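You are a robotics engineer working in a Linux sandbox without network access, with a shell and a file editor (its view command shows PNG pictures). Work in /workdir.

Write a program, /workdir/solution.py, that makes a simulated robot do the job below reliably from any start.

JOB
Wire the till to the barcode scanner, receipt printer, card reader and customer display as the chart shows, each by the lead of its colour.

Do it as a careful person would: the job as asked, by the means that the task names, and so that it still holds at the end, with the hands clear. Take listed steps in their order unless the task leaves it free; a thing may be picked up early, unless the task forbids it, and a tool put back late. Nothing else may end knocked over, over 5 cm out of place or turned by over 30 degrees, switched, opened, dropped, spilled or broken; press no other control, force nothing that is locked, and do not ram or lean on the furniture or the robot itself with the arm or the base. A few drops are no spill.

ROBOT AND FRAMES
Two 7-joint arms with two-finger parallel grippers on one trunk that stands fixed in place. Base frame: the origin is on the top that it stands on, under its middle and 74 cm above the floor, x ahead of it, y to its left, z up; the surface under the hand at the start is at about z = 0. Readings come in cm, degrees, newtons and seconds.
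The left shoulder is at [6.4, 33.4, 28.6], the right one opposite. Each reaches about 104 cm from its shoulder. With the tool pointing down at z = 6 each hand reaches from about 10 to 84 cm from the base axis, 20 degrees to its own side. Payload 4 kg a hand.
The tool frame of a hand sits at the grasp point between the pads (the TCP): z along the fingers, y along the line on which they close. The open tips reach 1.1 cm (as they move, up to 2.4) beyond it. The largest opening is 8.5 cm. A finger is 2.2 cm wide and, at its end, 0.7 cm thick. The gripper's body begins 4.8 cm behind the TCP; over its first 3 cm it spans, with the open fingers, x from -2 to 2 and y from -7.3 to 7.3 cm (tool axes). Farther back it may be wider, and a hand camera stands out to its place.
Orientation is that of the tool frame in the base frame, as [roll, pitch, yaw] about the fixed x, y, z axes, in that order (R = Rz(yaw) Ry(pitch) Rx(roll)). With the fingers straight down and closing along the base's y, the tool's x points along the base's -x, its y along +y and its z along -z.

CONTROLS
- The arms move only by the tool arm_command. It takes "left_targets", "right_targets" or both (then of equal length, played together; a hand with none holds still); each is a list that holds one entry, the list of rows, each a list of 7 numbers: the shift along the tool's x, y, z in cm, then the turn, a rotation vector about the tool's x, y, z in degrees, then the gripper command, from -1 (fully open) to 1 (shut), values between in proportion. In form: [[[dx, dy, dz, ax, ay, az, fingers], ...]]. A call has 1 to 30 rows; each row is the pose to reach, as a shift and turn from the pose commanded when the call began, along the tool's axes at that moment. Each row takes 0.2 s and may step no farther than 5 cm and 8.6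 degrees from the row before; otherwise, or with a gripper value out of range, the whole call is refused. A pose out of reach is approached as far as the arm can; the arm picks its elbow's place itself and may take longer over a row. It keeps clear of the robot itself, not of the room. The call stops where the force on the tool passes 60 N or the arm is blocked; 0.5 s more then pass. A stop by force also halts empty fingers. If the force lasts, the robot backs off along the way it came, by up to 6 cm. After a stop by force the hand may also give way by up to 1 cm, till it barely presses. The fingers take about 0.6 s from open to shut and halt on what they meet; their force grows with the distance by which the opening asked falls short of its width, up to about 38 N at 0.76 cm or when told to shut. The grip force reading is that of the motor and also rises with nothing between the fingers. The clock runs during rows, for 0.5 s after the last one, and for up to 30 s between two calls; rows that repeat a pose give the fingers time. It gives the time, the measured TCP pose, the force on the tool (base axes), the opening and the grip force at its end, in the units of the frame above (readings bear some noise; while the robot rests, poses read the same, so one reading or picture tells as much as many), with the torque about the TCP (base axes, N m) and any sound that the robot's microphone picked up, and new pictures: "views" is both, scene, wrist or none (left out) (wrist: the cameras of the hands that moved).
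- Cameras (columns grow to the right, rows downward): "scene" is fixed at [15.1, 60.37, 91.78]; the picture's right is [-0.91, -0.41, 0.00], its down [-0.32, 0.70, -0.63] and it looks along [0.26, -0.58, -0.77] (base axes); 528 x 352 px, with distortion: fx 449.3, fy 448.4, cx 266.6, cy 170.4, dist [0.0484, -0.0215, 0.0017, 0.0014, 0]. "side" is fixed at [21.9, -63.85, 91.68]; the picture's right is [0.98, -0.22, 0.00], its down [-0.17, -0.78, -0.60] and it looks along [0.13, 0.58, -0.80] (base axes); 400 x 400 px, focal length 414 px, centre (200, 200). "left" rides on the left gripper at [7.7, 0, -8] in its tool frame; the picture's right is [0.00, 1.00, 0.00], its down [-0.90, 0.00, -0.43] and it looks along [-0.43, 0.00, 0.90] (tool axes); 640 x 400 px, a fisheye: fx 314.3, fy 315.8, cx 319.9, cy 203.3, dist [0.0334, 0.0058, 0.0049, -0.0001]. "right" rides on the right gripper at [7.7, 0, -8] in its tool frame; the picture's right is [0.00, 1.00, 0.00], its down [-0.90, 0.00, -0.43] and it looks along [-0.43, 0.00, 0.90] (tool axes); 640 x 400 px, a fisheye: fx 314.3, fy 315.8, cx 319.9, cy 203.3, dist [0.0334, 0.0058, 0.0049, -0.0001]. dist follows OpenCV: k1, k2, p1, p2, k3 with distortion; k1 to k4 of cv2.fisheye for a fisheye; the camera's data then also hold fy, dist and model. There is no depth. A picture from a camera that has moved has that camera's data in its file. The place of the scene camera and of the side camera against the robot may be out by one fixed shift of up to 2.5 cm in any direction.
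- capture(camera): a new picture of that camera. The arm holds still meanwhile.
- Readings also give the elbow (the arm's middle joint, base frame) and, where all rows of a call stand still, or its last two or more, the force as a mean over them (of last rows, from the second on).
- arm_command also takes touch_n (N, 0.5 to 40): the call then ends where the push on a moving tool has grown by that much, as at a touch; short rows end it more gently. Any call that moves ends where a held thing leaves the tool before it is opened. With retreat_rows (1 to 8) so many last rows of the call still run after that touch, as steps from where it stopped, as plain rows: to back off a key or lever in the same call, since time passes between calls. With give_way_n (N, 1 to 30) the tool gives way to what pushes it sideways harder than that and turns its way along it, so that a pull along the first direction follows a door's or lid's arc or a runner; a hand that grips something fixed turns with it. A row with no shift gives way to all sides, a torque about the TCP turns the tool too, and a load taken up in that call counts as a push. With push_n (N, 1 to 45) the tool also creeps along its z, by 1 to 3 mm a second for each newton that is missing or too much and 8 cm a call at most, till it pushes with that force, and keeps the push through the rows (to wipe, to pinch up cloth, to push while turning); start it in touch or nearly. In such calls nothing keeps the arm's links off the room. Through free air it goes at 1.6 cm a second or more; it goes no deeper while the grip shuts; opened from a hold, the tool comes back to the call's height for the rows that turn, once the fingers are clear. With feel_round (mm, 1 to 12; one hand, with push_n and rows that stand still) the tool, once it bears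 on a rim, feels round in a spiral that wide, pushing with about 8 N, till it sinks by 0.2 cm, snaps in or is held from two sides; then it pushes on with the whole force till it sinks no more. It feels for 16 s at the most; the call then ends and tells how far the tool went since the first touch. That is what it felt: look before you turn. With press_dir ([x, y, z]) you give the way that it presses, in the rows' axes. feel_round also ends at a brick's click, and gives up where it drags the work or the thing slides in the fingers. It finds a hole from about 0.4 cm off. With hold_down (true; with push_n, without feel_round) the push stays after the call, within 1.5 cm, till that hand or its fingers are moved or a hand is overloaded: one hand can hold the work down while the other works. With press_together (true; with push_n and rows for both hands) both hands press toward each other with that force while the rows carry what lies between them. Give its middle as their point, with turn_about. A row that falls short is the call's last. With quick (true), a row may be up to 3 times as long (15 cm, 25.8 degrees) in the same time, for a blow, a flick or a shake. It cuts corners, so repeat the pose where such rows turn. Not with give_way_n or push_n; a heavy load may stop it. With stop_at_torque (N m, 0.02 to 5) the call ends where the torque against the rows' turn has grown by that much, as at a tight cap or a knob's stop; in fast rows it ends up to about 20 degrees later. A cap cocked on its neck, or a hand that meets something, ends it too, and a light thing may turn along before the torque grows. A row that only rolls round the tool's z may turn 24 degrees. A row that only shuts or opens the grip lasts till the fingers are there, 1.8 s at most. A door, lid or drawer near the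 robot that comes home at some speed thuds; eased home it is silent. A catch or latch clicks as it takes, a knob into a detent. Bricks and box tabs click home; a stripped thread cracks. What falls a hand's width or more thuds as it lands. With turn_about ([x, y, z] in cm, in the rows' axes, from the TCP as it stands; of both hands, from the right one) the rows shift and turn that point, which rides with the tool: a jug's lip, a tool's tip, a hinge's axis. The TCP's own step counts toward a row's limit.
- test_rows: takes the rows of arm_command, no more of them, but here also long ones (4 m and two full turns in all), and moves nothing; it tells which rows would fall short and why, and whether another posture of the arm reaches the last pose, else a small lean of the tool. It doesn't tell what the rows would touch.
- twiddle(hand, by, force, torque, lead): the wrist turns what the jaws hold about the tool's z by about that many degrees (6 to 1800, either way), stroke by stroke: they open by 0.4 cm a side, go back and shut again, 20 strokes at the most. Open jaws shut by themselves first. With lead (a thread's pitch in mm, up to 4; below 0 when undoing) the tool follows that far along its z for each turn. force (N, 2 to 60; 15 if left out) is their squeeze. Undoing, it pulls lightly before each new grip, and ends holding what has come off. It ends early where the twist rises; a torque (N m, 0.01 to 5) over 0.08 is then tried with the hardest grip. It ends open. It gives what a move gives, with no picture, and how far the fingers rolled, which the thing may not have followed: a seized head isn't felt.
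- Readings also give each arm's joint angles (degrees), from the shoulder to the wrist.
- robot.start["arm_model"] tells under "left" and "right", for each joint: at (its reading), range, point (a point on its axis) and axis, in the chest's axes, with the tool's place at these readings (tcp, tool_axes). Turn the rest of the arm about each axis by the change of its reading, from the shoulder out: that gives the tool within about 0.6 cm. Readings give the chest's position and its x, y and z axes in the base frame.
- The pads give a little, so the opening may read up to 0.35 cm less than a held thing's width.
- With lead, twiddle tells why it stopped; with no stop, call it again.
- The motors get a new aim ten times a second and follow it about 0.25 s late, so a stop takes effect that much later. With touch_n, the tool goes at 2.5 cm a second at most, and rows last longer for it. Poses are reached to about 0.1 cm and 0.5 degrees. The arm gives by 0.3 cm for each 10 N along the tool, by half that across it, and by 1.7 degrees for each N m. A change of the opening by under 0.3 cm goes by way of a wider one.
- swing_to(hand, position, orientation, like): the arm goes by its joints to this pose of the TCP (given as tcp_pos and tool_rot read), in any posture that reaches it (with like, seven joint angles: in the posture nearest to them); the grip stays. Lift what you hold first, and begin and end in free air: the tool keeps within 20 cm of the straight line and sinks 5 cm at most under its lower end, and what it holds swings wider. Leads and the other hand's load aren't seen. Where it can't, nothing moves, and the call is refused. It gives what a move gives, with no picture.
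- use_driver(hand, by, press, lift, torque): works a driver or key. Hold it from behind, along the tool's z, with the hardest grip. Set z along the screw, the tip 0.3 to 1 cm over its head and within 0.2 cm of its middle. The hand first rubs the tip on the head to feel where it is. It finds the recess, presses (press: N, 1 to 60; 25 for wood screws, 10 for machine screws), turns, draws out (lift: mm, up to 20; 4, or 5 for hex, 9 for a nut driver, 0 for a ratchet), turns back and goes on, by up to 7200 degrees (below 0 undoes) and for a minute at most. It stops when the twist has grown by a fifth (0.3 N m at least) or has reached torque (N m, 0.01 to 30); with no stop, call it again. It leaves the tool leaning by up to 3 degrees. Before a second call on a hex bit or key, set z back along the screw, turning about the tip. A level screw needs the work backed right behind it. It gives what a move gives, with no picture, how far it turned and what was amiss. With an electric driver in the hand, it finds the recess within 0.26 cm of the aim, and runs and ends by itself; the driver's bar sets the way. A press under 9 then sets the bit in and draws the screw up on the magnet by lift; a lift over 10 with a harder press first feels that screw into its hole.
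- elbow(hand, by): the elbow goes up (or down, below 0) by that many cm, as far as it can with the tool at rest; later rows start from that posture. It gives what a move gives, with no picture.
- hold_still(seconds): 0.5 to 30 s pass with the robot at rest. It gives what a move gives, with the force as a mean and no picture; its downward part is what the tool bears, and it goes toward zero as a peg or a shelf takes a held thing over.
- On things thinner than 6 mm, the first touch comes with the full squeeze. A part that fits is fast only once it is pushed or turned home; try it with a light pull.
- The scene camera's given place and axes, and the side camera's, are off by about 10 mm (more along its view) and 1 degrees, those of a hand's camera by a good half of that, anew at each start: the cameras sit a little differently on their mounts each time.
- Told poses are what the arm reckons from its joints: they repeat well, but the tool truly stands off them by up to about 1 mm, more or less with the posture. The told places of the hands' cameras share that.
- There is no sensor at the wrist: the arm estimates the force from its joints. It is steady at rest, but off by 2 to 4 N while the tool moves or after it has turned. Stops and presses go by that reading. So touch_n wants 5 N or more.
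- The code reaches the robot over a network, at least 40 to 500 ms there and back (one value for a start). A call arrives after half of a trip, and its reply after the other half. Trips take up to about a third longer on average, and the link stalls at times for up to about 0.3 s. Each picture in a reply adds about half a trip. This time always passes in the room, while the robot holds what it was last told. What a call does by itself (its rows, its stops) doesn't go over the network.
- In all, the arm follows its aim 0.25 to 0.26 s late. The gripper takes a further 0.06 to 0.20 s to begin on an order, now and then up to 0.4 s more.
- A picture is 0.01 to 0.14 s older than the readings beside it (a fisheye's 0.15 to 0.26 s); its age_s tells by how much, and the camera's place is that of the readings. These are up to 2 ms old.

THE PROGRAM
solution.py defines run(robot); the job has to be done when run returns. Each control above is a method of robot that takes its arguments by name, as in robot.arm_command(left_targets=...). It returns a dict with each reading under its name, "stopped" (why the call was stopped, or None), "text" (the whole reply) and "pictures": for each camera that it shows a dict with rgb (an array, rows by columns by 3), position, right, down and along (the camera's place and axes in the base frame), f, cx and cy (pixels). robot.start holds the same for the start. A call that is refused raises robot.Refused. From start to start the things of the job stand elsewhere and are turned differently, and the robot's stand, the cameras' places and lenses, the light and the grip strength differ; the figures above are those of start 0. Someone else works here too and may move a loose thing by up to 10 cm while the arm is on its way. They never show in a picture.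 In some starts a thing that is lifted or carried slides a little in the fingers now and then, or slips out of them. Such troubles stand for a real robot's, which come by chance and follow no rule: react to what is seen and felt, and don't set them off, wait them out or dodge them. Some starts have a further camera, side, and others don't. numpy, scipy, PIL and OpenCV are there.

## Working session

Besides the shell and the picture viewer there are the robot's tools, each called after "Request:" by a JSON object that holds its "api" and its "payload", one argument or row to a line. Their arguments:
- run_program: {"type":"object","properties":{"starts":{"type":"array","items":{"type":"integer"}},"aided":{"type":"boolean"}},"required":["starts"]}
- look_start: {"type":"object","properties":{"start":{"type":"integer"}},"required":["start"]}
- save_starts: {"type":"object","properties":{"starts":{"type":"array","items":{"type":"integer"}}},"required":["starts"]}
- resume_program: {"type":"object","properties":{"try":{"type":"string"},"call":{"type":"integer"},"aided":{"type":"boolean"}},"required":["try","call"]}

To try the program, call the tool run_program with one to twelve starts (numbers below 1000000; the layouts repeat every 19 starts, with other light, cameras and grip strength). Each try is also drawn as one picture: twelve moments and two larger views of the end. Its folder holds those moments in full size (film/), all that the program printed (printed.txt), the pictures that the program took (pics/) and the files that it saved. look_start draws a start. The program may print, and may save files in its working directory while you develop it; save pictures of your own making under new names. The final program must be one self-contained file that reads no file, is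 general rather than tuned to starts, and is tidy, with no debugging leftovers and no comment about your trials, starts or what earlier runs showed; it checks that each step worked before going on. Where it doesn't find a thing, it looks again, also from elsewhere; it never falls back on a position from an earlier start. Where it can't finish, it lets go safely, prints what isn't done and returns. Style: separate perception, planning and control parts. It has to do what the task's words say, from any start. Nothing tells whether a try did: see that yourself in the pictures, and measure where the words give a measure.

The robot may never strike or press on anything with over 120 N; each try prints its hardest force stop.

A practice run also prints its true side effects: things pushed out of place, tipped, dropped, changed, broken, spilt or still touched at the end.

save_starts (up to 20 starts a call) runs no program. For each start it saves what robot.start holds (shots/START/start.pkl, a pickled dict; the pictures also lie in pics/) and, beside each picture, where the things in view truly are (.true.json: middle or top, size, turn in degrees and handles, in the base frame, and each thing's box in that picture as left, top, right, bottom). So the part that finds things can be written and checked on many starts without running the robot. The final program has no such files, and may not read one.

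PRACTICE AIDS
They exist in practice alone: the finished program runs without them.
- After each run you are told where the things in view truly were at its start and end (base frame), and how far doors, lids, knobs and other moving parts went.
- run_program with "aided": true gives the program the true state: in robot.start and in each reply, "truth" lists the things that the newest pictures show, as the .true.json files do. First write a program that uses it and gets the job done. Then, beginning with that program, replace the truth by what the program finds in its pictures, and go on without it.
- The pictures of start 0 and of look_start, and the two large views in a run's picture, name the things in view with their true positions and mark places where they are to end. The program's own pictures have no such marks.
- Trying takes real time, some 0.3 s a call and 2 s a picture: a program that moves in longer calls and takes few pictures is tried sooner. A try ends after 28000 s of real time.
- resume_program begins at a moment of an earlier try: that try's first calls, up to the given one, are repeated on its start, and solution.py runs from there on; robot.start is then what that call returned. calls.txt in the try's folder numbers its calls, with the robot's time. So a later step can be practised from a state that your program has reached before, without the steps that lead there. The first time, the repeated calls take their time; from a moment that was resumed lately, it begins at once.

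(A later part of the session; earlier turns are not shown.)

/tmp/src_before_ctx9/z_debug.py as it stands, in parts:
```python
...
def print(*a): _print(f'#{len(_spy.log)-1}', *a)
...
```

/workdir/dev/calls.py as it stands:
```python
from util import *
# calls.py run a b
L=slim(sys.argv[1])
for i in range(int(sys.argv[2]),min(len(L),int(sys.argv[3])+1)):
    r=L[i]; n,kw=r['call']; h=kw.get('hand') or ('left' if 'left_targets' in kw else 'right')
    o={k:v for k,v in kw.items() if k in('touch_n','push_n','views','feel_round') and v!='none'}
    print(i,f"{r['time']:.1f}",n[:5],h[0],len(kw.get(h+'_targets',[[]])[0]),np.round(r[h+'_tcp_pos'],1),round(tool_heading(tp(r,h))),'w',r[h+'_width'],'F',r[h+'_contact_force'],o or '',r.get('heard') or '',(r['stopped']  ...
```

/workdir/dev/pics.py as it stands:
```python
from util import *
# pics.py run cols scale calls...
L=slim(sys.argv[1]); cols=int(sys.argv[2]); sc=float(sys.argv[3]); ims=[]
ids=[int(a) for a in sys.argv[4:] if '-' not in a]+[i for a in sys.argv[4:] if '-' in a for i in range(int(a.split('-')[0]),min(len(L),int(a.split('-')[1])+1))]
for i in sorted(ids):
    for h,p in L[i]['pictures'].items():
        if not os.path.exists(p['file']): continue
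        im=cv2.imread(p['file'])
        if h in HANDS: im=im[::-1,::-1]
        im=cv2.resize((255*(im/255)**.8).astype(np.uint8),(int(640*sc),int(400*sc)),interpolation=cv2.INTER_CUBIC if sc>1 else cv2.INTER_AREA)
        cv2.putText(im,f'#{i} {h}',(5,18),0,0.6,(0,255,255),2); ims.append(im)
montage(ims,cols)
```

```bash
cd /workdir && cat src/d_plugs.py
```

```text
# ======================================================================================
# Perception: plugs
# ======================================================================================

@dataclass(eq=False)
class Plug:
    """A plug: the pose of its body's middle, x toward the tip and z through a broad side."""
    colour: str
    pose: Pose
    score: float = 0.0          # how well its outline fits the pictures, up to 1
    view: View = None           # the first of those pictures
    twin: Pose = None           # the lead's other plug, if it lies so close that their outlines merge

    @property
    def shape(self):
        return SHAPES[self.colour]


def prism(xs, widths, heights, is_round):
    """The corners of a box or a cone between two stations of the x axis."""
    angles = np.linspace(0.0, 2 * np.pi, 12, endpoint=False)
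    section = np.column_stack([np.cos(angles), np.sin(angles)]) * 1.02 if is_round else grid([-1, 1], [-1, 1])
    return np.concatenate([np.column_stack([np.full(len(section), x), section * (w / 2, h / 2)])
                           for x, w, h in zip(xs, widths, heights)])


@cache
def plug_parts(shape):
    """The corners of the body, the boot and the metal tip."""
    half, boot = shape.length / 2, (2 * BOOT[1], 2 * CABLE_RADIUS)
    body = prism((-half, half), [shape.width] * 2, [shape.height] * 2, shape.round)
    if not shape.round:
        body = np.concatenate([body - 0.09 * np.sign(body) * (1 - axis) for axis in np.eye(3)])
    return (body,
            prism((-half, -half - BOOT[0] - 0.5), boot, boot, True),
            prism((half, half + shape.tip), *[[size - 0.12] * 2 for size in shape.hole], shape.round))


def outside(points, corners):
    """How far 2-D points lie outside the convex hull of the corners; negative inside."""
    hull = corners[cv2.convexHull(corners.astype(np.float32), returnPoints=False)[:, 0]]
    normals = (np.roll(hull, -1, axis=0) - hull)[:, ::-1] * (1, -1)
    normals /= np.linalg.norm(normals, axis=1)[:, None] + 1e-12
    return (points @ normals.T - np.sum(hull * normals, axis=1)).max(axis=1)


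def silhouette(view, plug, scale):
    """1 where the view shows the plug, taken to be so much larger."""
    mask = np.zeros_like(view.free)
    for part in plug_parts(plug.shape):
        outline = cv2.convexHull(np.round(view.project(plug.pose.carry(part * scale))).astype(np.int32))
        cv2.fillConvexPoly(mask, outline, 1.0)
    return mask


def thin_parts(view, colour, radius):
    """1 where a colour's patch is too narrow to hold a disc of that radius in pixels."""
    core = view.depth_inside[colour] > radius
    from_core = cv2.distanceTransform((~core).astype(np.uint8), cv2.DIST_L2, 5)
    return np.clip((from_core - radius - 1.5) / 1.5, 0.0, 1.0)


class PlugPatch:
    """The pixels of one view round a plug, to be explained by the plug's outline."""

    def __init__(self, view, plug, margin=0.7):
        self.view, self.shape = view, plug.shape
        self.distance = view.distance(plug.pose.p)
        axis = (plug.pose.p - view.pose.p) / self.distance
        across = np.cross(axis, view.pose.R[:, 1])
        across /= np.linalg.norm(across)
        self.axes = np.column_stack([across, np.cross(axis, across), axis])
        self.pixel = self.distance / view.camera.lens.f[0]
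        stride = max(1, round(0.06 / self.pixel))
        span = np.arange(-4.5, 4.5, stride * self.pixel) / self.pixel
        pixels = np.round(view.project(plug.pose.p)) + np.round(grid(span, span))
        points = self.flatten(view.rays(pixels))
        half = self.shape.length / 2
        zone = prism((-half - BOOT[0] + margin - 0.1, half + self.shape.tip - margin),
                     [self.shape.width] * 2, [self.shape.height] * 2, self.shape.round)
        near = outside(points, self.flatten(plug.pose.carry(zone) - view.pose.p)) < margin
        pixels, points = pixels[near], points[near]
        others = np.max([remap(view.near_colour[c], pixels) for c in COLOURS if c != plug.colour], axis=0)
        keep = (remap(view.free, pixels) > 0.99) & (others < 0.33)
        self.share = keep.mean()
        if plug.twin is not None:
            for part in plug_parts(self.shape):
                keep &= outside(points, self.flatten(plug.twin.carry(part) - view.pose.p)) > 0.2
        self.pixels, self.points = pixels[keep], points[keep]
        self.seen = np.minimum(remap(view.colour[plug.colour], pixels), 1.0)[keep]
        self.cable = remap(thin_parts(view, plug.colour, 0.45 / self.pixel), pixels)[keep]

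    def flatten(self, rays):
        d = rays @ self.axes
        return d[:, :2] / d[:, 2:] * self.distance

    def cover(self, pose, grow=0.0):
        """How much of each pixel the body, the boot and the tip fill."""
        body, boot, tip = (outside(self.points, self.flatten(pose.carry(part) - self.view.pose.p)) / self.pixel
                           for part in plug_parts(self.shape))
        body, boot, tip = ndtr((grow - body) / 1.2), ndtr((grow - boot) / 1.2), ndtr((-grow - tip) / 1.2)
        if pose.local(self.view.pose.p)[0] > self.shape.length / 2:
            return body * (1.0 - tip), boot * (1.0 - body), tip
        return body, boot * (1.0 - body), tip * (1.0 - body)

    def misfit(self, pose, grow):
        body, boot, _ = self.cover(pose, grow)
        excess = body + boot - self.seen
        return np.where(excess < 0.0, excess * (1.0 - 0.85 * self.cable), excess)

    def score(self, pose, grow):
        """1 where the body is filled, the boot is filled, the rest is empty and the tip is grey."""
        body, boot, tip = self.cover(pose, grow)
        rest, filled = np.clip(1.0 - body - boot, 0.0, 1.0), np.minimum(self.seen / 0.6, 1.0)
        grey = np.linalg.norm(remap(self.view.chroma, self.pixels), axis=1) > 0.12

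        def mean(values, weights):
            return (np.sum(values * weights ** 3) + 1.5) / (np.sum(weights ** 3) + 2.0)

        counts = 1.0 - 0.4 * self.cable
        marks = np.array([mean(filled, body), 0.15 + mean(filled, boot), mean(1.0 - filled, rest * counts),
                          0.4 + mean(grey * (1.0 - filled), tip * counts)])
        return float(1.0 - np.linalg.norm(np.maximum(1.0 - marks, 0.0)))


def fit_plug(views, plug, spread, rounds=2):
    """The plug moved to fit the views; spread is how far it may be off along and about its own axes."""
    spread = np.asarray(spread, float)
    loose, start = spread > 0, plug.pose

    def placed(x):
        step = np.zeros(6)
        step[loose] = x[1:] * spread[loose]
        return start.nudged(step)

    x = np.zeros(1 + loose.sum())
    for _ in range(rounds):
        patches = [p for p in (PlugPatch(v, replace(plug, pose=placed(x))) for v in views) if p.share > 0.3]
        if not patches:
            return replace(plug, score=0.0)
        weights = [1.0 / (1.0 + (ndimage.uniform_filter1d(np.abs(p.misfit(placed(x), x[0])), 5) / 0.7) ** 4)
                   for p in patches]

        def misfit(x):
            return np.concatenate([p.misfit(placed(x), x[0]) * w for p, w in zip(patches, weights)]
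                                  + [1.0 * x[1:], 2.0 * x[:1]])

        x = least_squares(misfit, x, method="lm", max_nfev=25 * len(x), ftol=1e-4, xtol=1e-4).x
    score = np.average([p.score(placed(x), x[0]) for p in patches], weights=[p.share ** 4 for p in patches])
    return replace(plug, pose=placed(x), score=float(score), view=views[0])


ON_DESK = (1.0, 1.0, 0.0, 0.0, 0.0, 20.0)
SURE, DOUBTFUL = 0.62, 0.4      # scores of a plug's outline
OUTLINE_BIAS = (0.1, 1.0)       # the sinking and pitching by which blur misleads about a held plug


def rolled(plug, angle):
    """The plug as it would lie on the desk rolled by that angle."""
    height = np.abs(ahead(angle)[:2]) @ (plug.shape.height, plug.shape.width) / 2
    return replace(plug, pose=at_height(plug.pose, height).nudged([0, 0, 0, angle, 0, 0]))


def fit_on_side(views, plug):
    """The plug fitted as lying on a narrow side, but given with the level pose that it would have lying flat."""
    fit = fit_plug(views, rolled(plug, 90.0), (1.0, 0.0, 1.0, 0.0, 20.0, 0.0))
    return replace(fit, pose=at_height(level_pose(fit.pose.p, fit.pose.heading), plug.pose.p[2]))


def fit_on_desk(views, plug):
    """The plug fitted as lying flat or, where that is plainly better, on a narrow side."""
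    flat = fit_plug(views, plug, ON_DESK)
    side = fit_on_side(views, plug) if plug.shape == FLAT and 0.3 < flat.score < SURE + 0.1 else flat
    return side if side.score > max(flat.score + 0.1, SURE + 0.1) else flat


def overlapping(a, b):
    """Whether two plugs' bodies can't both be where they are thought to be."""
    x, y, _ = np.abs(a.pose.local(b.pose.carry(grid([-0.9, 0.0, 0.9], [0.0], [0.0])))).T
    return bool(np.any((x < a.shape.length / 2) & (y < 0.72 * a.shape.width)))


def plug_guesses(view, colour, z):
    """Level poses at that height for the patches of this colour that are too thick to be cable."""
    shape = SHAPES[colour]
    depth = blur(view.depth_inside[colour], 1.5)
    rows, columns = np.nonzero((depth == cv2.dilate(depth, np.ones((9, 9)))) & (depth > 1.8))
    rays = view.rays(np.column_stack([columns, rows]))
    reach = (z - view.pose.p[2]) / np.minimum(rays[:, 2], -1e-3)
    radius = depth[rows, columns] * reach / view.camera.lens.f[0]
    side = shape.width / 2 + 0.55
    probes = np.array([(x, y * shape.width, 1.0) for x in (-0.9, 0.0, 0.9) for y in (-0.3, 0.0, 0.3)]
                      + [(x, 0.0, 1.5) for x in (-1.8, -2.2, -2.6)] + [(2.1, 0.0, -3.0)]
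                      + [(x, y, -0.7) for x in (-1.0, 0.0, 1.0) for y in (-side, side)]
                      + [(-2.3, y, -1.5) for y in (-0.7, 0.7)])
    x, y, heading = grid(*[np.arange(-1.5, 1.6, 0.25)] * 2, np.radians(np.arange(0.0, 360.0, 8.0))).T[..., None]
    offsets = np.stack(np.broadcast_arrays(x + probes[:, 0] * np.cos(heading) - probes[:, 1] * np.sin(heading),
                                           y + probes[:, 0] * np.sin(heading) + probes[:, 1] * np.cos(heading),
                                           0.0), -1)
    soft, guesses = blur(np.minimum(view.colour[colour], 1.0) * view.free, 1.0), []
    for i in np.argsort(-radius):
        spot = view.pose.p + reach[i] * rays[i]
        if 0.36 < radius[i] < 1.8 and reach[i] < 60.0 and all(np.linalg.norm(spot - g.pose.p) > 1.2 for g in guesses):
            merit = view.sample(soft, spot + offsets) @ probes[:, 2]
            least = max(6.5, merit.max() - 3.0)
            for _ in range(4):
                best = np.argmax(merit)
                if merit[best] > least:
                    pose = level_pose(spot + (x[best, 0], y[best, 0], 0.0), np.degrees(heading[best, 0]))
                    guesses.append(Plug(colour, pose))
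                    alike = (np.hypot(x - x[best], y - y[best]) < 1.05) & (np.cos(heading - heading[best]) > 0.0)
                    merit[alike[:, 0]] = 0.0
    return guesses


def find_plugs(view, colour):
    """Plugs of one colour that may lie on the desk, the likeliest first."""
    guesses = plug_guesses(view, colour, SHAPES[colour].height / 2)
    fits = [fit_on_desk([view], guess) for guess in guesses]
    for a, b in combinations(guesses, 2):
        if np.linalg.norm(a.pose.p - b.pose.p) < 3.4 and not overlapping(a, b):
            a = fit_plug([view], replace(a, twin=b.pose), ON_DESK)
            b = fit_plug([view], replace(b, twin=a.pose), ON_DESK)
            if min(a.score, b.score) > SURE + 0.1 and not overlapping(a, b):
                fits += [replace(a, twin=b.pose), b]
    return sorted(fits, key=lambda plug: -plug.score)


def crossings(view, plug):
    """The stations along a plug at which a lead of another colour lies on it."""
    shape = plug.shape
    xs = np.arange(-shape.length / 2, shape.length / 2 + shape.tip, 0.1)
    top = plug.pose.carry(grid(xs, np.array([-0.3, 0.0, 0.3]) * shape.width, [shape.height / 2]))
    others = np.max([view.sample(view.colour[c], top) for c in COLOURS if c != plug.colour], axis=0)
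    return xs[others.reshape(len(xs), -1).max(axis=1) > 0.6]


def slip_of(view, held):
    """How far a held plug's tip has sunk and how far the plug has pitched; None if it isn't seen.

    Three steps in the plug's width tell: the front of its body, the rear, and the end of its boot.
    """
    shape, pose = held.shape, view.tool @ held.pose
    half, top = shape.length / 2, shape.height / 2 - 0.04
    front, rear = ((half + 0.02, 0.0, top), (-half - 0.16, 0.0, -0.3)) if shape.round else (
        (half - 0.12, 0.0, top), (-half - 0.09, 0.0, -top))
    marks = np.array([front, rear, (-half - BOOT[0] - 0.16, 0.0, 0.0)])
    level = np.percentile(view.sample(view.colour[held.colour], pose.carry(np.linspace(marks[0], marks[2], 20))), 70)
    if level < 0.3:
        return None
    image = np.clip(1.25 * view.colour[held.colour] / level - 0.15, 0.0, 1.0)
    scale = view.camera.lens.f[0] / view.distance(pose.p)
    strips = (0.2 if shape.round else 0.45, shape.width / 2 - 0.05, 0.55)
    offsets = [0.0]
    for uv, strip, sign, reach in zip(view.project(pose.carry(marks)), strips, (1, -1, -1), (16.0, 7.0, 6.0)):
        profile = cv2.blur(image, (2 * round(strip * scale) + 1, 1))
        offset, _ = find_edges(sign * blur(profile, 0.8), uv[None] + (0.0, offsets[-1]), np.array([[0.0, 1.0]]), reach)
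        offsets.append(offsets[-1] + offset[0])

    def misses(slip):
        moved = pose.nudged([slip[0], 0.0, -slip[1], 0.0, -slip[2], 0.0])
        rows = view.project(moved.carry(marks))[:, 1] - view.project(pose.carry(marks))[:, 1]
        return np.r_[(rows - offsets[1:]) / (0.6, 1.2, 0.8), slip / (0.08, 0.3, 12.0)]

    _, sunk, pitch = least_squares(misses, np.zeros(3)).x
    return sunk - (half + shape.tip) * np.sin(np.radians(pitch)) + OUTLINE_BIAS[0], pitch + OUTLINE_BIAS[1]


def roll_of(views, plug):
    """How far a plug lies rolled about its own axis, from -90 to 90."""
    fits = [fit_plug(views, rolled(plug, angle), (1.0, 1.0, 0.1, 20.0, 3.0, 20.0)) for angle in (0.0, -40.0, 40.0, 90.0)]
    best = max(fits, key=lambda fit: fit.score + 0.01 * (fit is fits[0]))
    return float(np.degrees(np.arctan(best.pose.R[2, 1] / best.pose.R[2, 2])))


# ======================================================================================
# Perception: cables
# ======================================================================================

def cable_spots(view, colour):
    """Level frames about a centimetre apart on what shows of a cable, each twice, facing both ways."""
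    plane = view.plane(0.3, 26.0, 0.1)
    flat = view.sample(np.minimum(view.colour[colour], 1.0) * view.free, plane)
    xx, xy, yy = (ndimage.gaussian_filter(flat, 2.0, order=order) for order in ((2, 0), (1, 1), (0, 2)))
    thick = cv2.dilate(blur(flat, 5.0), np.ones((11, 11))) > 0.75
    ridge = np.minimum(np.hypot(xx - yy, 2 * xy), -xx - yy) * ~thick
    spots = []
    while ridge.max() > 0.04:
        i, j = np.unravel_index(ridge.argmax(), ridge.shape)
        heading = np.degrees(np.arctan2(2 * xy[i, j], xx[i, j] - yy[i, j])) / 2
        spots += [level_pose(plane[i, j] * (1, 1, 0), heading + turned) for turned in (0.0, 180.0)]
        cv2.circle(ridge, (int(j), int(i)), 8, 0.0, -1)
    return spots


def cable_before(view, socket):
    """The colour of a lead whose cable runs close before the socket; None if there is none."""
    front = view.on_desk(socket.p - 1.2 * ahead(socket.heading))
    near = [colour for colour in COLOURS for spot in cable_spots(view, colour) if np.linalg.norm(spot.p - front) < 2.2]
    return max(set(near), key=near.count) if len(near) > 4 else None


def draped_on(view, socket, colour):
    """The points on top of a socket's appliance that are covered by a lead which runs up there from the desk."""
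    patches = cv2.connectedComponents((view.near_colour[colour] * view.free > 0.5).astype(np.uint8))[1]

    def patches_at(xs, ys, z):
        points = grid(np.arange(*xs, 0.2), np.arange(*ys, 0.2), [z + CABLE_RADIUS])
        points = level_pose(socket.p * (1, 1, 0), socket.heading).carry(points)
        return points, ndimage.map_coordinates(patches, view.project(points).T[::-1], order=0)

    top, on_top = patches_at((0.5, 9.0), (-3.0, 3.0), FRONT_HEIGHT)
    return top[(on_top > 0) & np.isin(on_top, patches_at((-10.0, -2.0), (-20.0, 20.0), 0.0)[1])]


def trace_cable(view, plug, length=20.0, step=0.5):
    """Level frames along the cable from the plug's boot on, x pointing back toward the plug."""
    point = plug.pose.carry((-plug.shape.length / 2 - BOOT[0], 0.0, 0.0)) * (1, 1, 0)
    heading, frames = plug.pose.heading, []
    evidence = np.maximum(np.minimum(view.colour[plug.colour], 1.0), 0.4 * np.minimum(view.any_colour, 1.0))
    bends, reaches = np.arange(-30.0, 31.0, 3.0), np.arange(0.3, 1.6, 0.2)
    for _ in range(int(length / step)):
        ways = np.array([ahead(heading + bend) for bend in bends])
        merit = view.sample(evidence, point + 0.3 * UP - reaches[:, None, None] * ways).mean(axis=0)
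        best = np.argmax(ndimage.gaussian_filter1d(merit, 1.5) - 0.1 * (bends / 30.0) ** 2)
        if merit[best] < 0.35:
            break
        heading, point = heading + bends[best], point - step * ways[best]
        frames.append(level_pose(point, heading))
    return frames
```

```bash
cd /workdir && python dev/pics.py 21s109 2 1.2 227-270 && python -c "
from PIL import Image; print(Image.open('/tmp/a.png').size)"; python dev/calls.py 21s109 227 274 | cut -c1-150
```

```text
(1536, 1920)
227 560.6 arm_c l 2 [24.2  8.3 22. ] -60 w 2.79 F [0.2, -1.4, 0.3] {'views': 'wrist'}  
228 565.5 swing l 0 [24.2 18.2 23.6] -39 w 2.79 F [0.2, -1.0, 1.2]   
229 568.0 swing l 0 [24.1 28.2 25.2] -18 w 2.79 F [-1.3, -1.5, 1.2]   
230 570.6 swing l 0 [24.1 38.1 26.8] 3 w 2.79 F [-2.5, -1.6, 3.3]   
231 572.9 swing l 0 [24. 58. 30.] 45 w 2.79 F [-4.4, -1.9, 5.2]   
232 575.8 swing r 0 [ 26.8 -37.4  27. ] -28 w 2.88 F [0.9, -1.2, 0.6]   
233 578.4 swing r 0 [ 28.2 -27.   25.5] -19 w 2.88 F [1.6, -1.4, -1.0]   
234 580.9 swing r 0 [ 29.6 -16.7  24. ] -10 w 2.88 F [-0.6, -1.4, -1.3]   
235 583.2 swing r 0 [31.  -6.4 22.5] -2 w 2.88 F [0.5, -2.4, -0.2]   
236 586.0 swing r 0 [33.8 14.2 19.5] 16 w 2.88 F [2.2, -1.4, -1.4]   
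237 588.2 swing r 0 [35.2 24.5 18. ] 24 w 2.88 F [0.0, -0.3, -0.2]   
238 589.5 arm_c r 2 [35.2 24.5 18. ] 24 w 2.88 F [-0.4, -0.2, -0.6] {'views': 'wrist'}  
239 593.3 arm_c r 8 [30.3 22.3  8.5] 23 w 3.27 F [0.9, -0.8, 0.1]   
240 594.5 arm_c r 2 [30.3 22.3  8.5] 23 w 3.27 F [0.9, -0.6, -0.1] {'views': 'wrist'}  
241 597.0 arm_c r 3 [30.4 22.2 18. ] 23 w 3.27 F [0.6, -0.9, -2.0]   
242 602.7 swing r 0 [30.  26.5 17.9] 113 w 3.27 F [0.6, -0.8, -2.0]   
243 603.9 arm_c r 2 [30.  26.5 18. ] 113 w 3.27 F [0.3, -0.9, -1.8] {'views': 'wrist'}  
244 611.5 swing r 0 [19.7 19.8 18. ] 12 w 3.27 F [-0.1, -1.4, -0.4]   
245 614.1 arm_c r 7 [19.7 19.7  5.7] 12 w 2.4 F [-0.4, -1.3, -0.6]   
246 616.8 arm_c r 9 [19.7 19.8  2.4] 12 w 2.4 F [0.6, 0.3, 0.4] {'touch_n': 10.0}  
247 618.2 arm_c r 1 [19.7 19.8  2.5] 12 w 0.33 F [1.0, 0.9, -0.4]   
248 620.3 arm_c r 4 [16.8 19.2  3.6] 12 w 0.33 F [0.6, -1.0, -0.4] {'touch_n': 9.0}  
249 622.0 arm_c r 4 [16.4 17.6  4.4] 32 w 0.33 F [-0.8, 0.6, -0.9] {'touch_n': 9.0}  
250 624.0 arm_c r 6 [16.4 17.6  2.5] 33 w 0.33 F [1.6, -0.4, 1.0] {'touch_n': 8.0}  
251 625.6 arm_c r 1 [16.4 17.6  2.5] 33 w 1.53 F [1.4, -0.6, 1.3]   
252 626.8 arm_c r 2 [16.4 17.6  5.8] 32 w 1.53 F [0.6, -0.3, -0.9]   
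253 628.9 arm_c r 4 [16.3 17.6 18. ] 32 w 1.53 F [0.7, -0.5, 1.0]   
254 631.6 swing r 0 [29.4 27.4 17.9] 44 w 1.53 F [2.1, 0.1, 1.0]   
255 632.7 arm_c r 2 [29.4 27.4 18. ] 44 w 1.53 F [1.7, 0.0, 1.2] {'views': 'wrist'}  
256 638.9 swing r 0 [34.6 24.7 18. ] 91 w 1.53 F [0.3, 0.0, 0.8]   
257 640.1 arm_c r 2 [34.6 24.7 18. ] 91 w 1.53 F [0.5, 0.0, 1.1] {'views': 'wrist'}  
258 648.5 swing r 0 [30.6 20.6 18. ] -177 w 1.53 F [1.0, 0.2, 1.0]   
259 650.1 arm_c r 2 [30.6 20.6 18. ] -177 w 1.53 F [1.6, -0.3, 1.0] {'views': 'wrist'}  
260 655.5 swing r 0 [28.7 -1.9 21.4] 156 w 1.53 F [0.6, -0.5, 0.4]   
261 657.9 swing r 0 [ 27.8 -13.1  23.1] 143 w 1.53 F [1.5, -0.8, 0.3]   
262 660.4 swing r 0 [ 26.8 -24.3  24.9] 130 w 1.53 F [1.6, -0.4, 0.4]   
263 662.9 swing r 0 [ 25.9 -35.6  26.6] 116 w 1.53 F [1.5, 0.4, 1.0]   
264 665.5 swing r 0 [ 23.9 -57.7  29.9] 91 w 1.53 F [-4.2, 12.3, 0.4]   
265 667.9 swing l 0 [27.8 37.2 24. ] 0 w 2.79 F [-2.4, 0.0, 2.8]   
266 670.3 swing l 0 [29.7 27.  21. ] -22 w 2.79 F [-0.6, -1.5, 2.4]   
267 673.0 swing l 0 [31.6 16.6 18. ] -45 w 2.79 F [-0.2, 0.4, 1.6]   
268 675.3 arm_c l 7 [31.5 16.6  5.8] -45 w 2.4 F [0.0, -1.1, 0.9]   
269 677.8 arm_c l 9 [31.6 16.7  2.4] -45 w 2.4 F [0.4, 0.6, 0.1] {'touch_n': 10.0}  
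270 679.3 arm_c l 1 [31.6 16.7  2.4] -45 w 0.33 F [1.4, 0.2, 0.5]   
271 681.2 arm_c l 4 [30.9 17.3  3.2] -45 w 0.33 F [-2.1, 0.5, 0.4] {'touch_n': 9.0} pop stopped in row 3 (left hand): the force on the tool changed 
272 682.8 arm_c l 4 [31.  17.3  2.5] -45 w 0.33 F [0.7, 0.5, 0.5] {'touch_n': 8.0}  
273 684.9 arm_c l 1 [31.  17.3  2.5] -45 w 1.53 F [0.8, 0.4, 0.5]   
274 686.1 arm_c l 2 [30.9 17.4  5.9] -45 w 1.53 F [1.6, -1.3, 0.0]   
```

View /tmp/a.png

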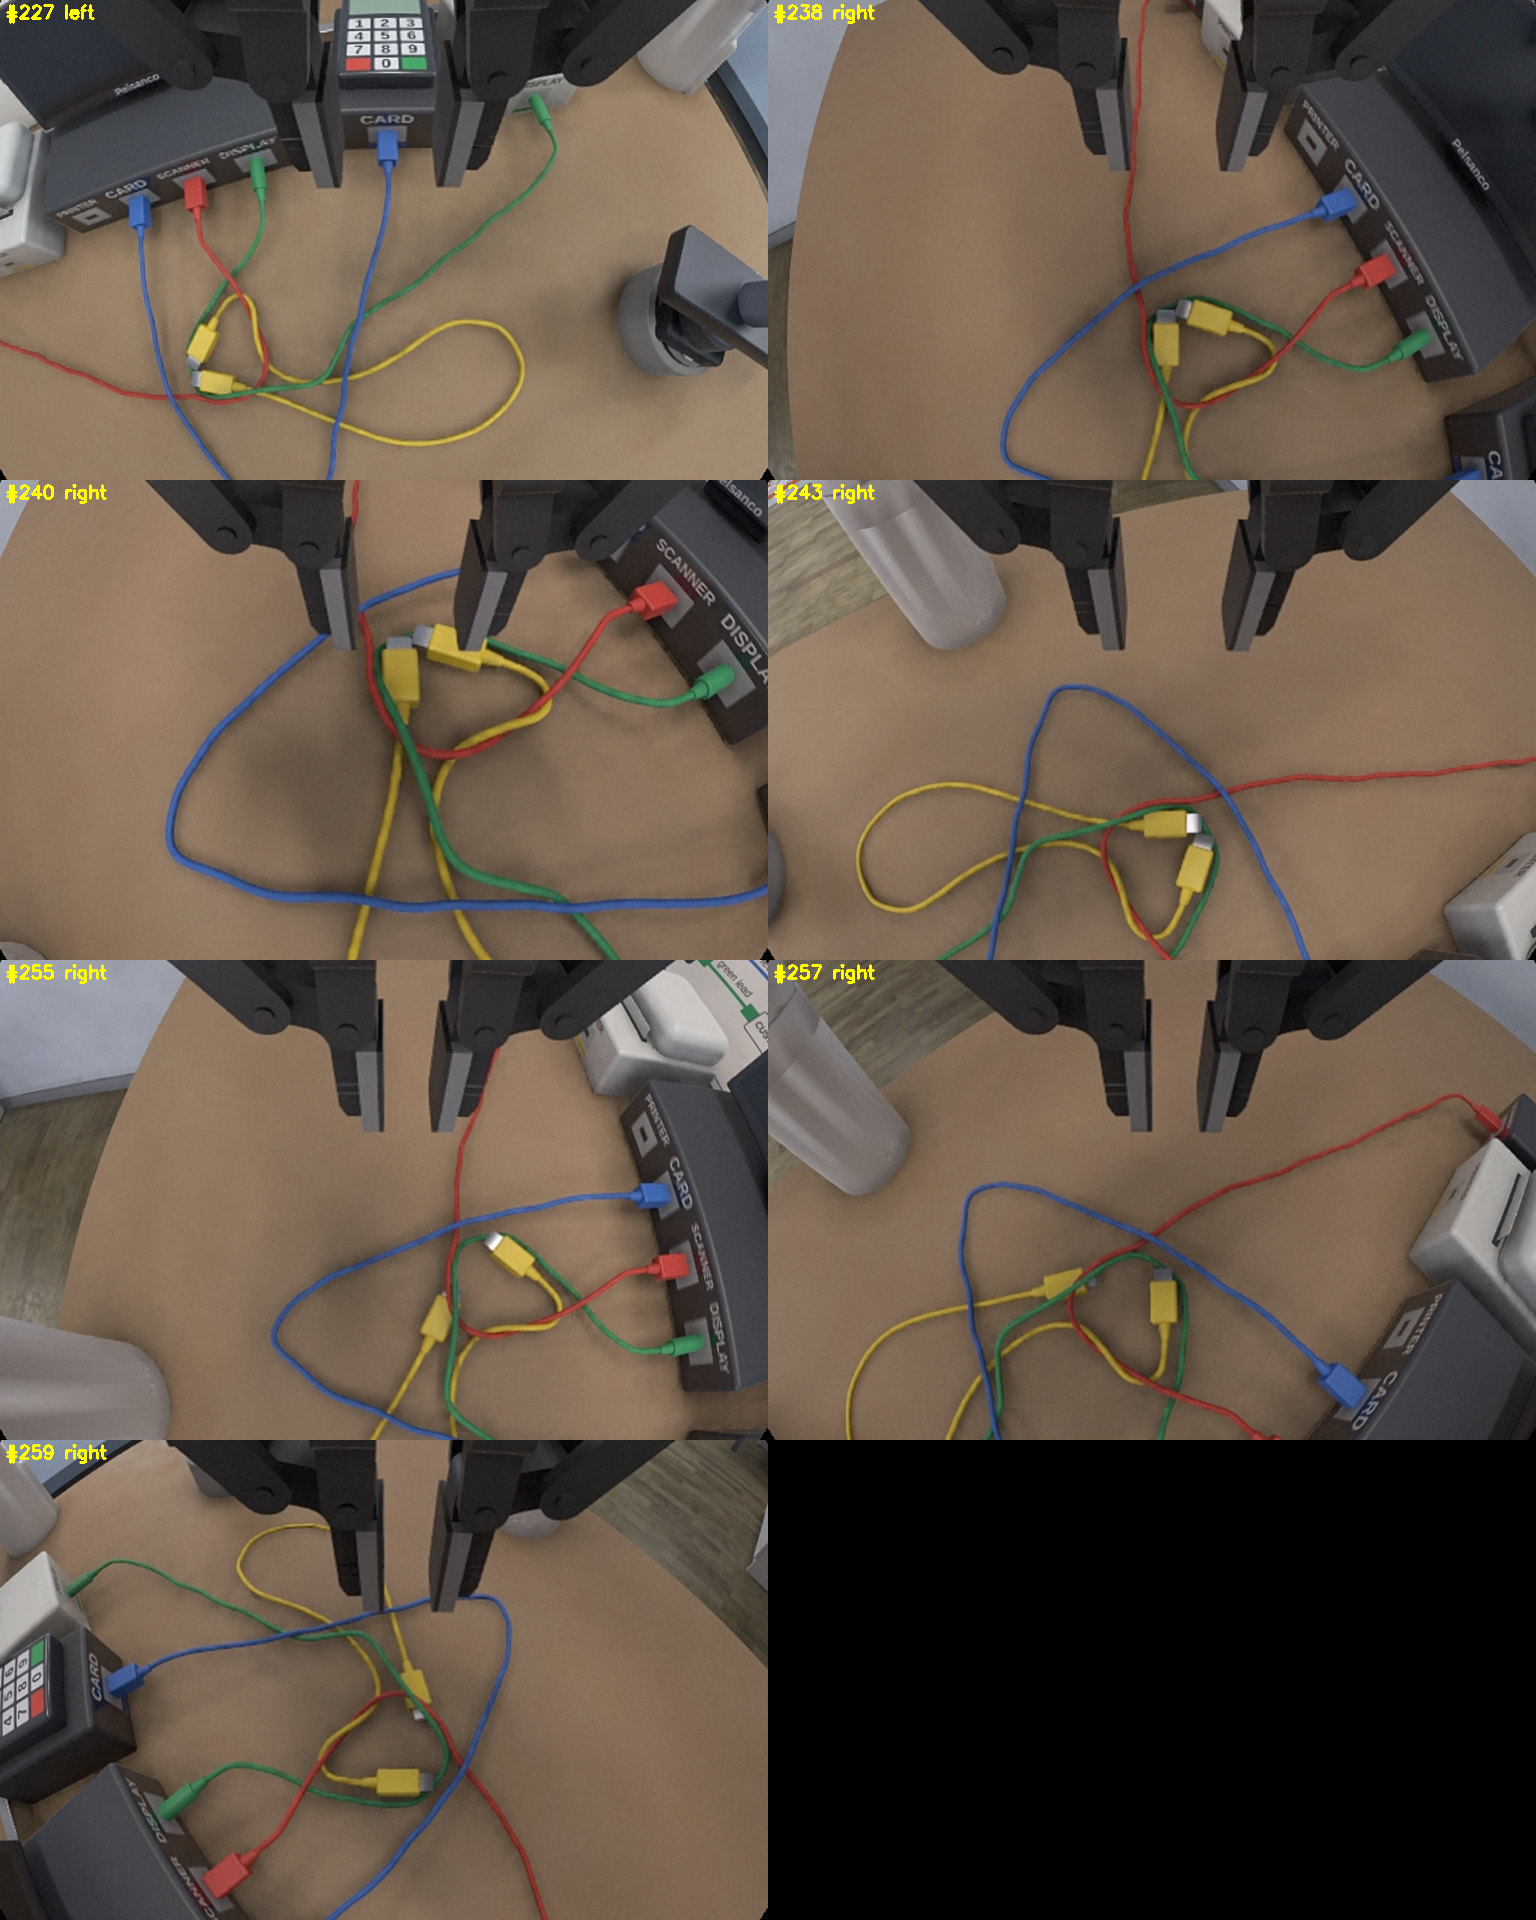

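```bash
cd /workdir && python dev/pics.py 21s109 2 1.2 289-333 && python -c "
from PIL import Image; im=Image.open('/tmp/a.png'); print(im.size)"; python dev/calls.py 21s109 295 323 | cut -c1-110
```

```text
(1536, 2880)
295 737.8 arm_c l 9 [40.4 12.   2.5] -50 w 3.33 F [-1.5, -0.9, 0.6] {'touch_n': 10.0}  
296 739.8 arm_c l 1 [40.4 12.   2.6] -50 w 2.01 F [-2.0, 1.6, -0.1]   
297 741.5 arm_c l 1 [40.4 12.   2.5] -50 w 2.01 F [-1.7, 0.0, -0.4]   
298 746.5 arm_c l 4 [40.3 11.9 18. ] -50 w 1.95 F [0.1, -1.3, -0.2]   
299 747.9 arm_c l 2 [40.3 11.8 18. ] -50 w 1.95 F [0.3, -0.9, -0.4] {'views': 'wrist'}  
300 750.5 arm_c l 6 [29.9 15.6 18. ] -50 w 1.95 F [2.0, -1.2, 0.2]   
301 752.8 arm_c l 7 [29.9 15.5  5. ] -50 w 1.95 F [0.5, -0.7, 0.3]   
302 755.0 arm_c l 6 [30.  15.6  2.7] -50 w 1.95 F [-0.4, -0.7, 1.4] {'touch_n': 8.0}  
303 756.2 arm_c l 1 [30.  15.6  2.7] -50 w 3.21 F [0.2, -1.1, 0.5]   
304 757.4 arm_c l 2 [30.  15.6  6. ] -50 w 3.21 F [-0.3, -2.3, -0.6]   
305 759.2 arm_c l 3 [30.  15.6 17.9] -50 w 3.21 F [-0.7, -0.2, 0.0]   
306 761.3 swing l 0 [33. 12. 18.] -50 w 3.21 F [-0.8, -0.2, -0.4]   
307 762.5 arm_c l 2 [33. 12. 18.] -50 w 3.21 F [-0.8, 0.0, -0.4] {'views': 'wrist'}  
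308 766.5 swing l 0 [29.1 15.9 18. ] -59 w 3.21 F [0.6, -1.6, -0.2]   
309 768.7 arm_c l 7 [29.1 15.9  5.8] -60 w 3.21 F [0.2, -0.6, 0.1]   
310 771.4 arm_c l 9 [29.1 15.9  2.6] -60 w 3.21 F [-0.4, -0.9, 0.6] {'touch_n': 10.0}  
311 772.6 arm_c l 1 [29.1 15.9  2.6] -59 w 1.68 F [-0.7, -0.5, -0.1]   
312 773.8 arm_c l 1 [29.1 15.9  2.6] -59 w 1.68 F [-0.6, -0.7, -0.1]   
313 775.1 arm_c l 2 [29.1 16.   3.7] -60 w 1.68 F [1.0, -0.1, -0.2] {'touch_n': 9.0}  
314 776.8 arm_c l 3 [29.2 15.9  5.8] -59 w 1.68 F [-0.2, 0.4, 0.3] {'touch_n': 9.0}  
315 780.8 arm_c l 8 [37.1 15.9  5.5] -25 w 1.68 F [-1.2, -0.9, 0.8] {'touch_n': 9.0}  
316 783.2 arm_c l 7 [37.2 16.   2.6] -24 w 1.68 F [0.4, -0.4, -1.1] {'touch_n': 8.0}  
317 784.4 arm_c l 1 [37.2 16.   2.6] -24 w 2.88 F [0.2, 0.0, -1.3]   
318 785.6 arm_c l 2 [37. 16.  6.] -24 w 2.88 F [0.0, 0.4, -1.3]   
319 787.5 arm_c l 4 [37.1 16.1 18. ] -24 w 2.88 F [0.4, 0.3, -1.7]   
320 788.9 swing l 0 [41.1 14.3 17.9] -24 w 2.88 F [-0.3, 0.1, -0.7]   
321 790.1 arm_c l 2 [41.1 14.3 18. ] -24 w 2.88 F [0.1, -0.1, -0.4] {'views': 'wrist'}  
322 802.0 swing l 0 [37.4 19.2 24. ] -45 w 2.88 F [1.2, -1.3, -2.7]   
323 803.6 arm_c l 2 [37.4 19.2 24. ] -45 w 2.88 F [1.0, -0.9, -2.9] {'views': 'wrist'}  
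```

View /tmp/a.png

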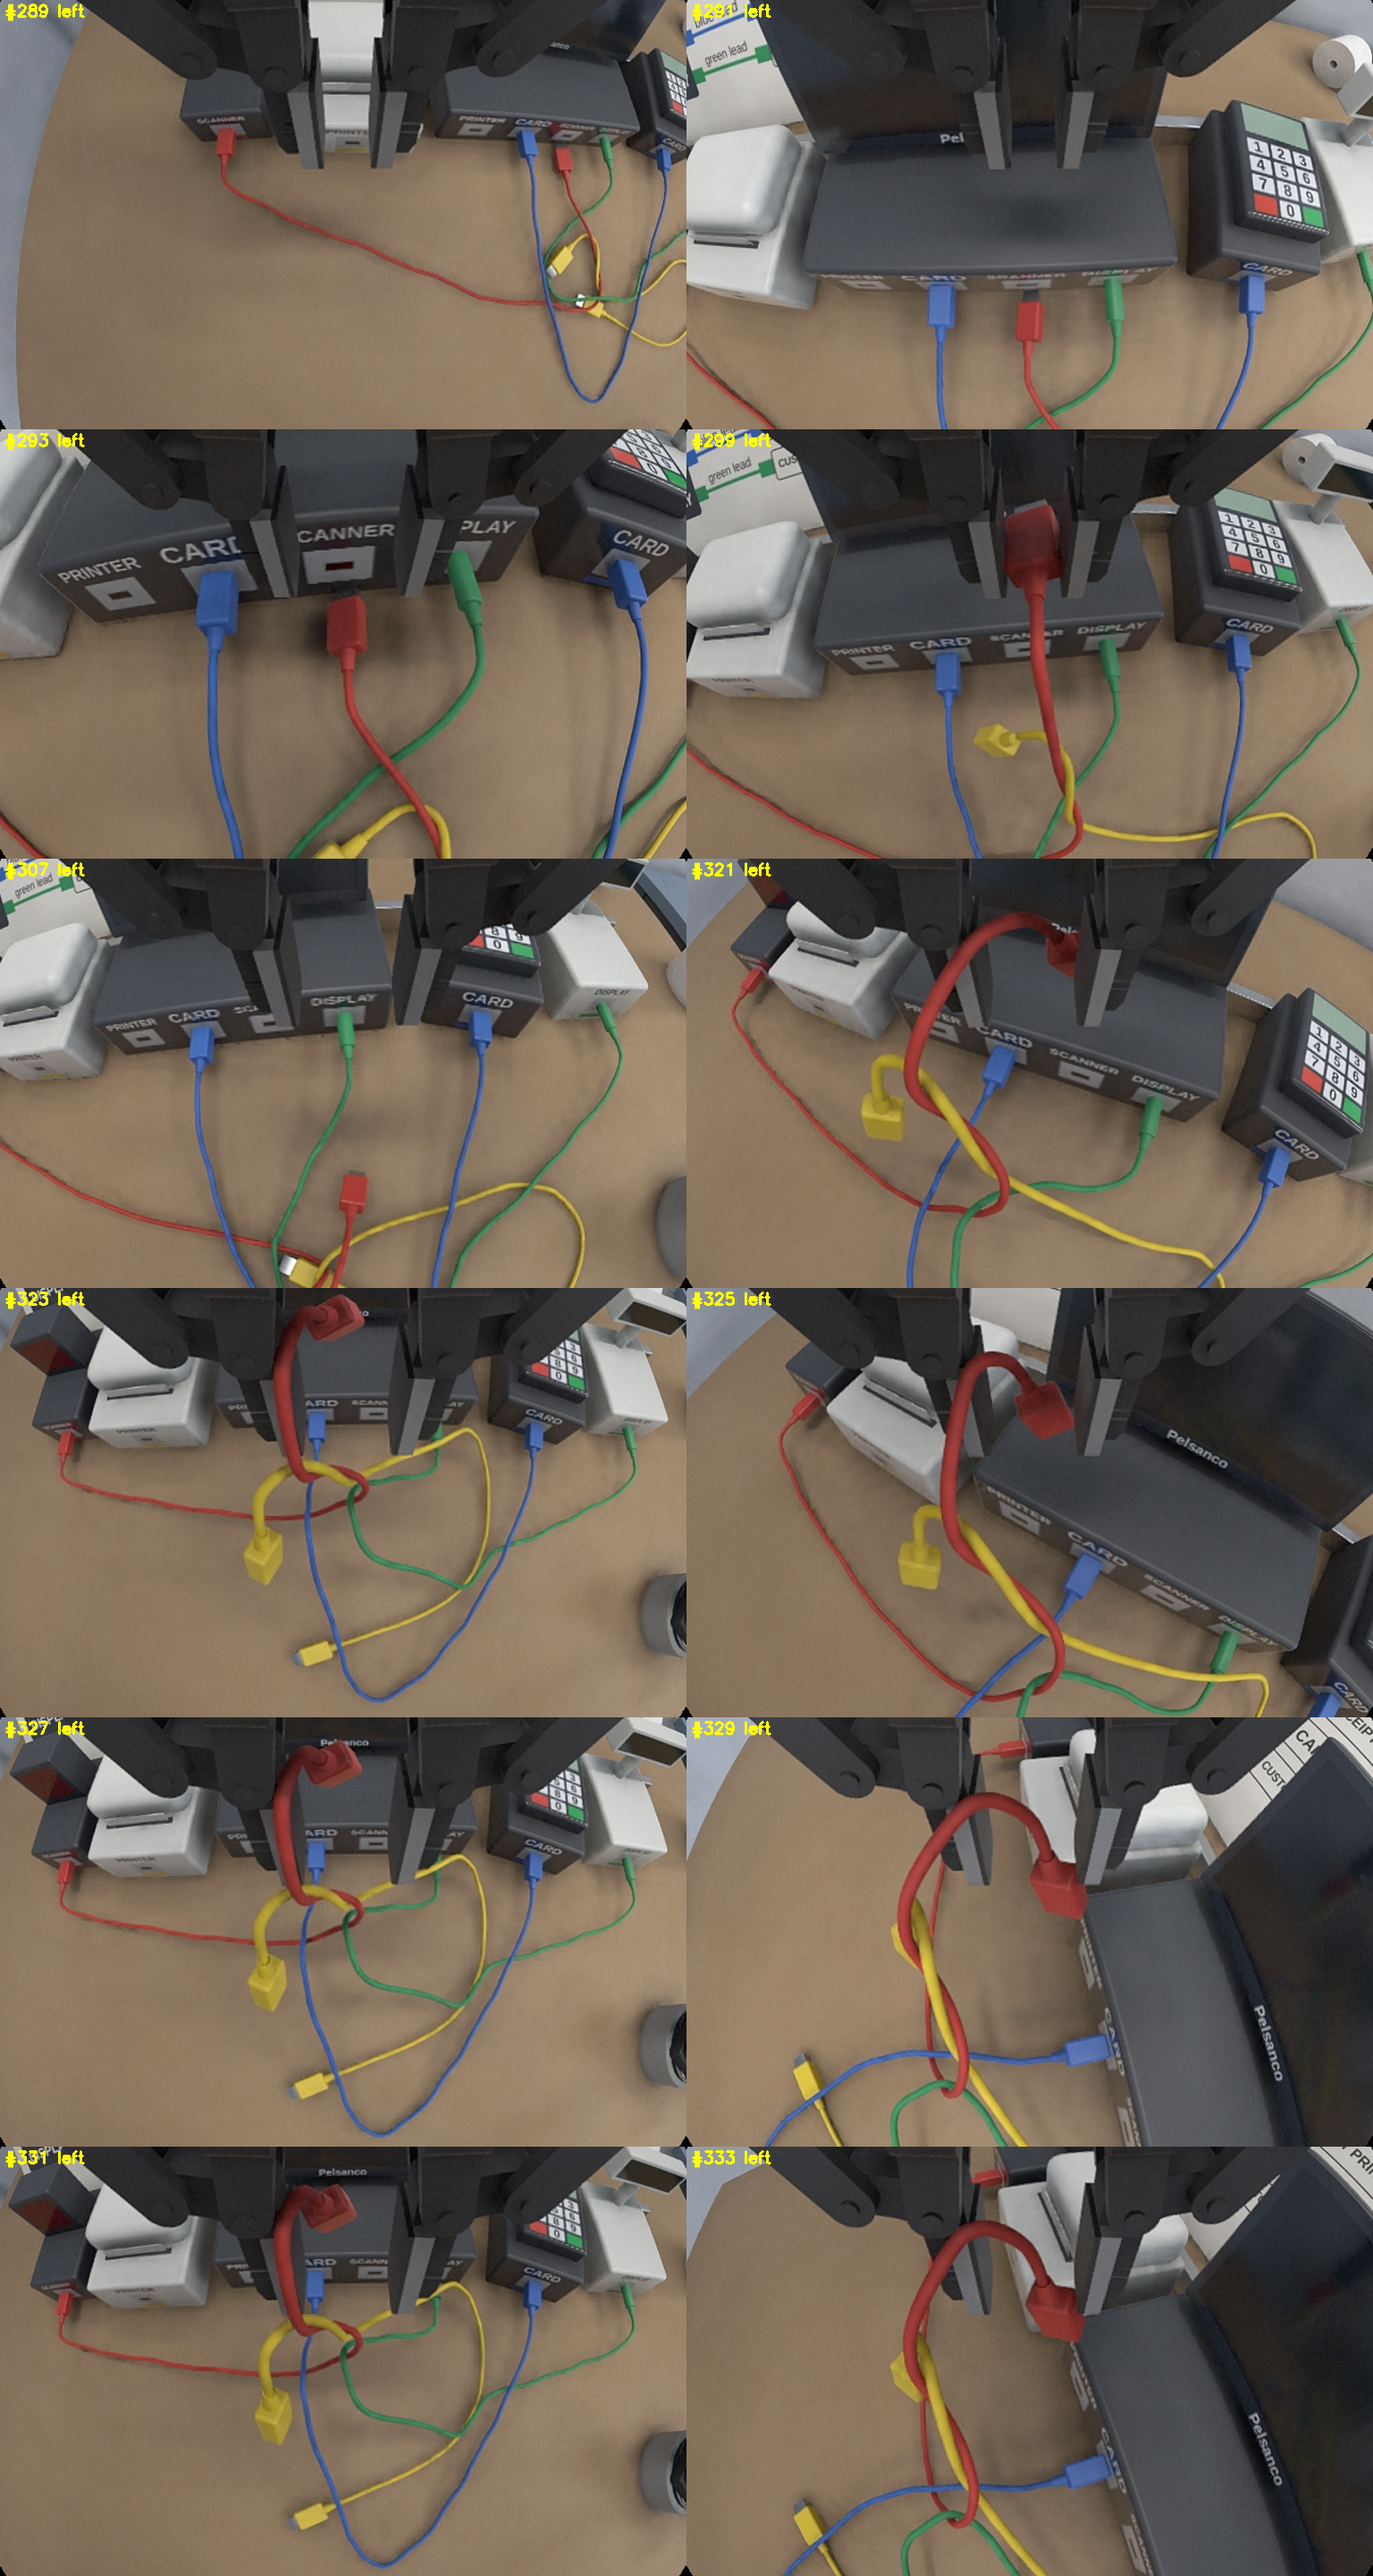

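```bash
cd /workdir && grep -n "" runs/021_start109/printed.txt | sed -n '228,275p' | cut -c1-140; python dev/pics.py 21s109 3 0.8 700-790 && python -c "
from PIL import Image; im=Image.open('/tmp/a.png'); print(im.size)"
```

```text
228:      #668 arm_command snap None
229:#668   push {'push_n': 20.0} [ 0.25  0.46 -0.05  0.3   1.   -0.08] [-15.6, 13.0, 2.6] snap
230:#672   check ('red', 'device') [ 0.2  -0.01 -0.25]
231:#672 ('red', 'till') [52.  29.6  0.6] 76 0.93 ('left', 5.9)
232:#680   grip [-0.1  0.  -0. ] 2.45 0.29 width 1.68
233:#685   sight True [42.43 10.02  2.8 ] -45.1 [42.43 10.    2.8 ] -45.1
234:#688   slip [-0.02 -0.13] 1.71
235:#688   line up [ 0.09 -0.04 -0.    0.    0.   -0.  ]
236:      #691 arm_command snap None
237:#691   push {'push_n': 20.0} [-0.14  0.06  0.02  0.3   1.3  -0.09] [-14.9, 14.4, 7.4] snap
238:#695   check ('red', 'till') [-0.09 -0.04  0.82]
239:#695 ('yellow', 'device') [47.5 17.7  0.6] 1 0.78 ('left', 8.8)
240:#703   aside 0.9684 True
241:#703   rake 0.97 [42.5 18.7  2.6] [38.2 23.1  2.6] left 0.93
242:      #706 arm_command None stopped in row 5 (left hand): the force on the tool changed by as much as was asked; the commanded pose now 
243:#709 ('yellow', 'device') [44.4 20.6  0.6] 0 0.93 ('left', 4.2)
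244:#714   aside 0.6012 True
245:#714   rake 0.6 [47.8 18.4  2.6] [45.3 20.9  2.6] left 0.87
246:#720 ('yellow', 'device') [41.8 22.4  0.6] 126 0.94 ('left', 15.6)
247:#729   stale [(array([45.8, 21.2,  0.6]), 23, 0.87), (array([36.6, 21.6,  0.6]), 145, 0.79)]
248:#729 ('yellow', 'till') [45.8 21.2  0.6] 23 0.87 ('left', 7.7)
249:#737   grip [-0.3  0.  -0. ] 3.3 0.0 width 1.71
250:#741   sight True [50.65 18.18  2.79] -45.1 [50.65 18.16  2.8 ] -45.1
251:#744   slip [ 0.04 -4.7 ] 1.71
252:#744   line up [ 0.06 -0.04 -0.    0.    0.    0.  ]
253:      #747 arm_command snap None
254:#747   push {'push_n': 20.0} [-0.19  0.03  0.03 -0.2   1.    0.52] [-15.6, 13.2, 8.0] snap
255:#751   check ('yellow', 'till') [-0.13 -0.02  1.46]
256:#751 ('yellow', 'device') [37.4 22.3  0.6] -96 0.8 ('left', 7.1)
257:#756   stale [(array([42.8, 21.1,  0.6]), 132, 0.8)]
258:#756 ('yellow', 'device') [42.8 21.1  0.6] 132 0.8 ('left', 13.1)
259:#763   stale [(array([37.4, 21.9,  0.6]), -76, 0.77)]
260:#763 ('yellow', 'device') [37.4 21.9  0.6] -76 0.77 ('left', 5.2)
261:#768   stale [(array([42.8, 21.2,  0.6]), 131, 0.81)]
262:#768 ('yellow', 'device') [42.8 21.2  0.6] 131 0.81 ('left', 13.0)
263:#775   stale [(array([37. , 22.4,  0.6]), -79, 0.8)]
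264:#775   SETBACK there is no way to uncover the yellow plug
265:#775 ('yellow', 'device') [37.  22.4  0.6] -79 0.8 ('left', 5.2)
266:#780   stale [(array([42.8, 21.2,  0.6]), 131, 0.81)]
267:#780   shift 0.03 [39.3 27.1  2.4] [46.7 30.1  2.4] left 0.8
268:#784   grip [ -4.2   3.1 -38.8] 1.6 0.14 width 0.0
269:#784   SETBACK the fingers missed the yellow lead
270:#786 ('yellow', 'device') [42.8 21.2  0.6] 131 0.81 ('left', 13.6)
271:#794   stale [(array([37.5, 21.8,  0.6]), -76, 0.77)]
272:#794   SETBACK there is no way to uncover the yellow plug
273:#794 ('yellow', 'device') [37.5 21.8  0.6] -76 0.77 ('left', 5.2)
274:#799   stale [(array([42.8, 21.1,  0.6]), 131, 0.81)]
275:#799   shift 0.49 [39.9 28.2  2.4] [50.5 31.1  2.4] left 0.77
(1536, 1600)
```

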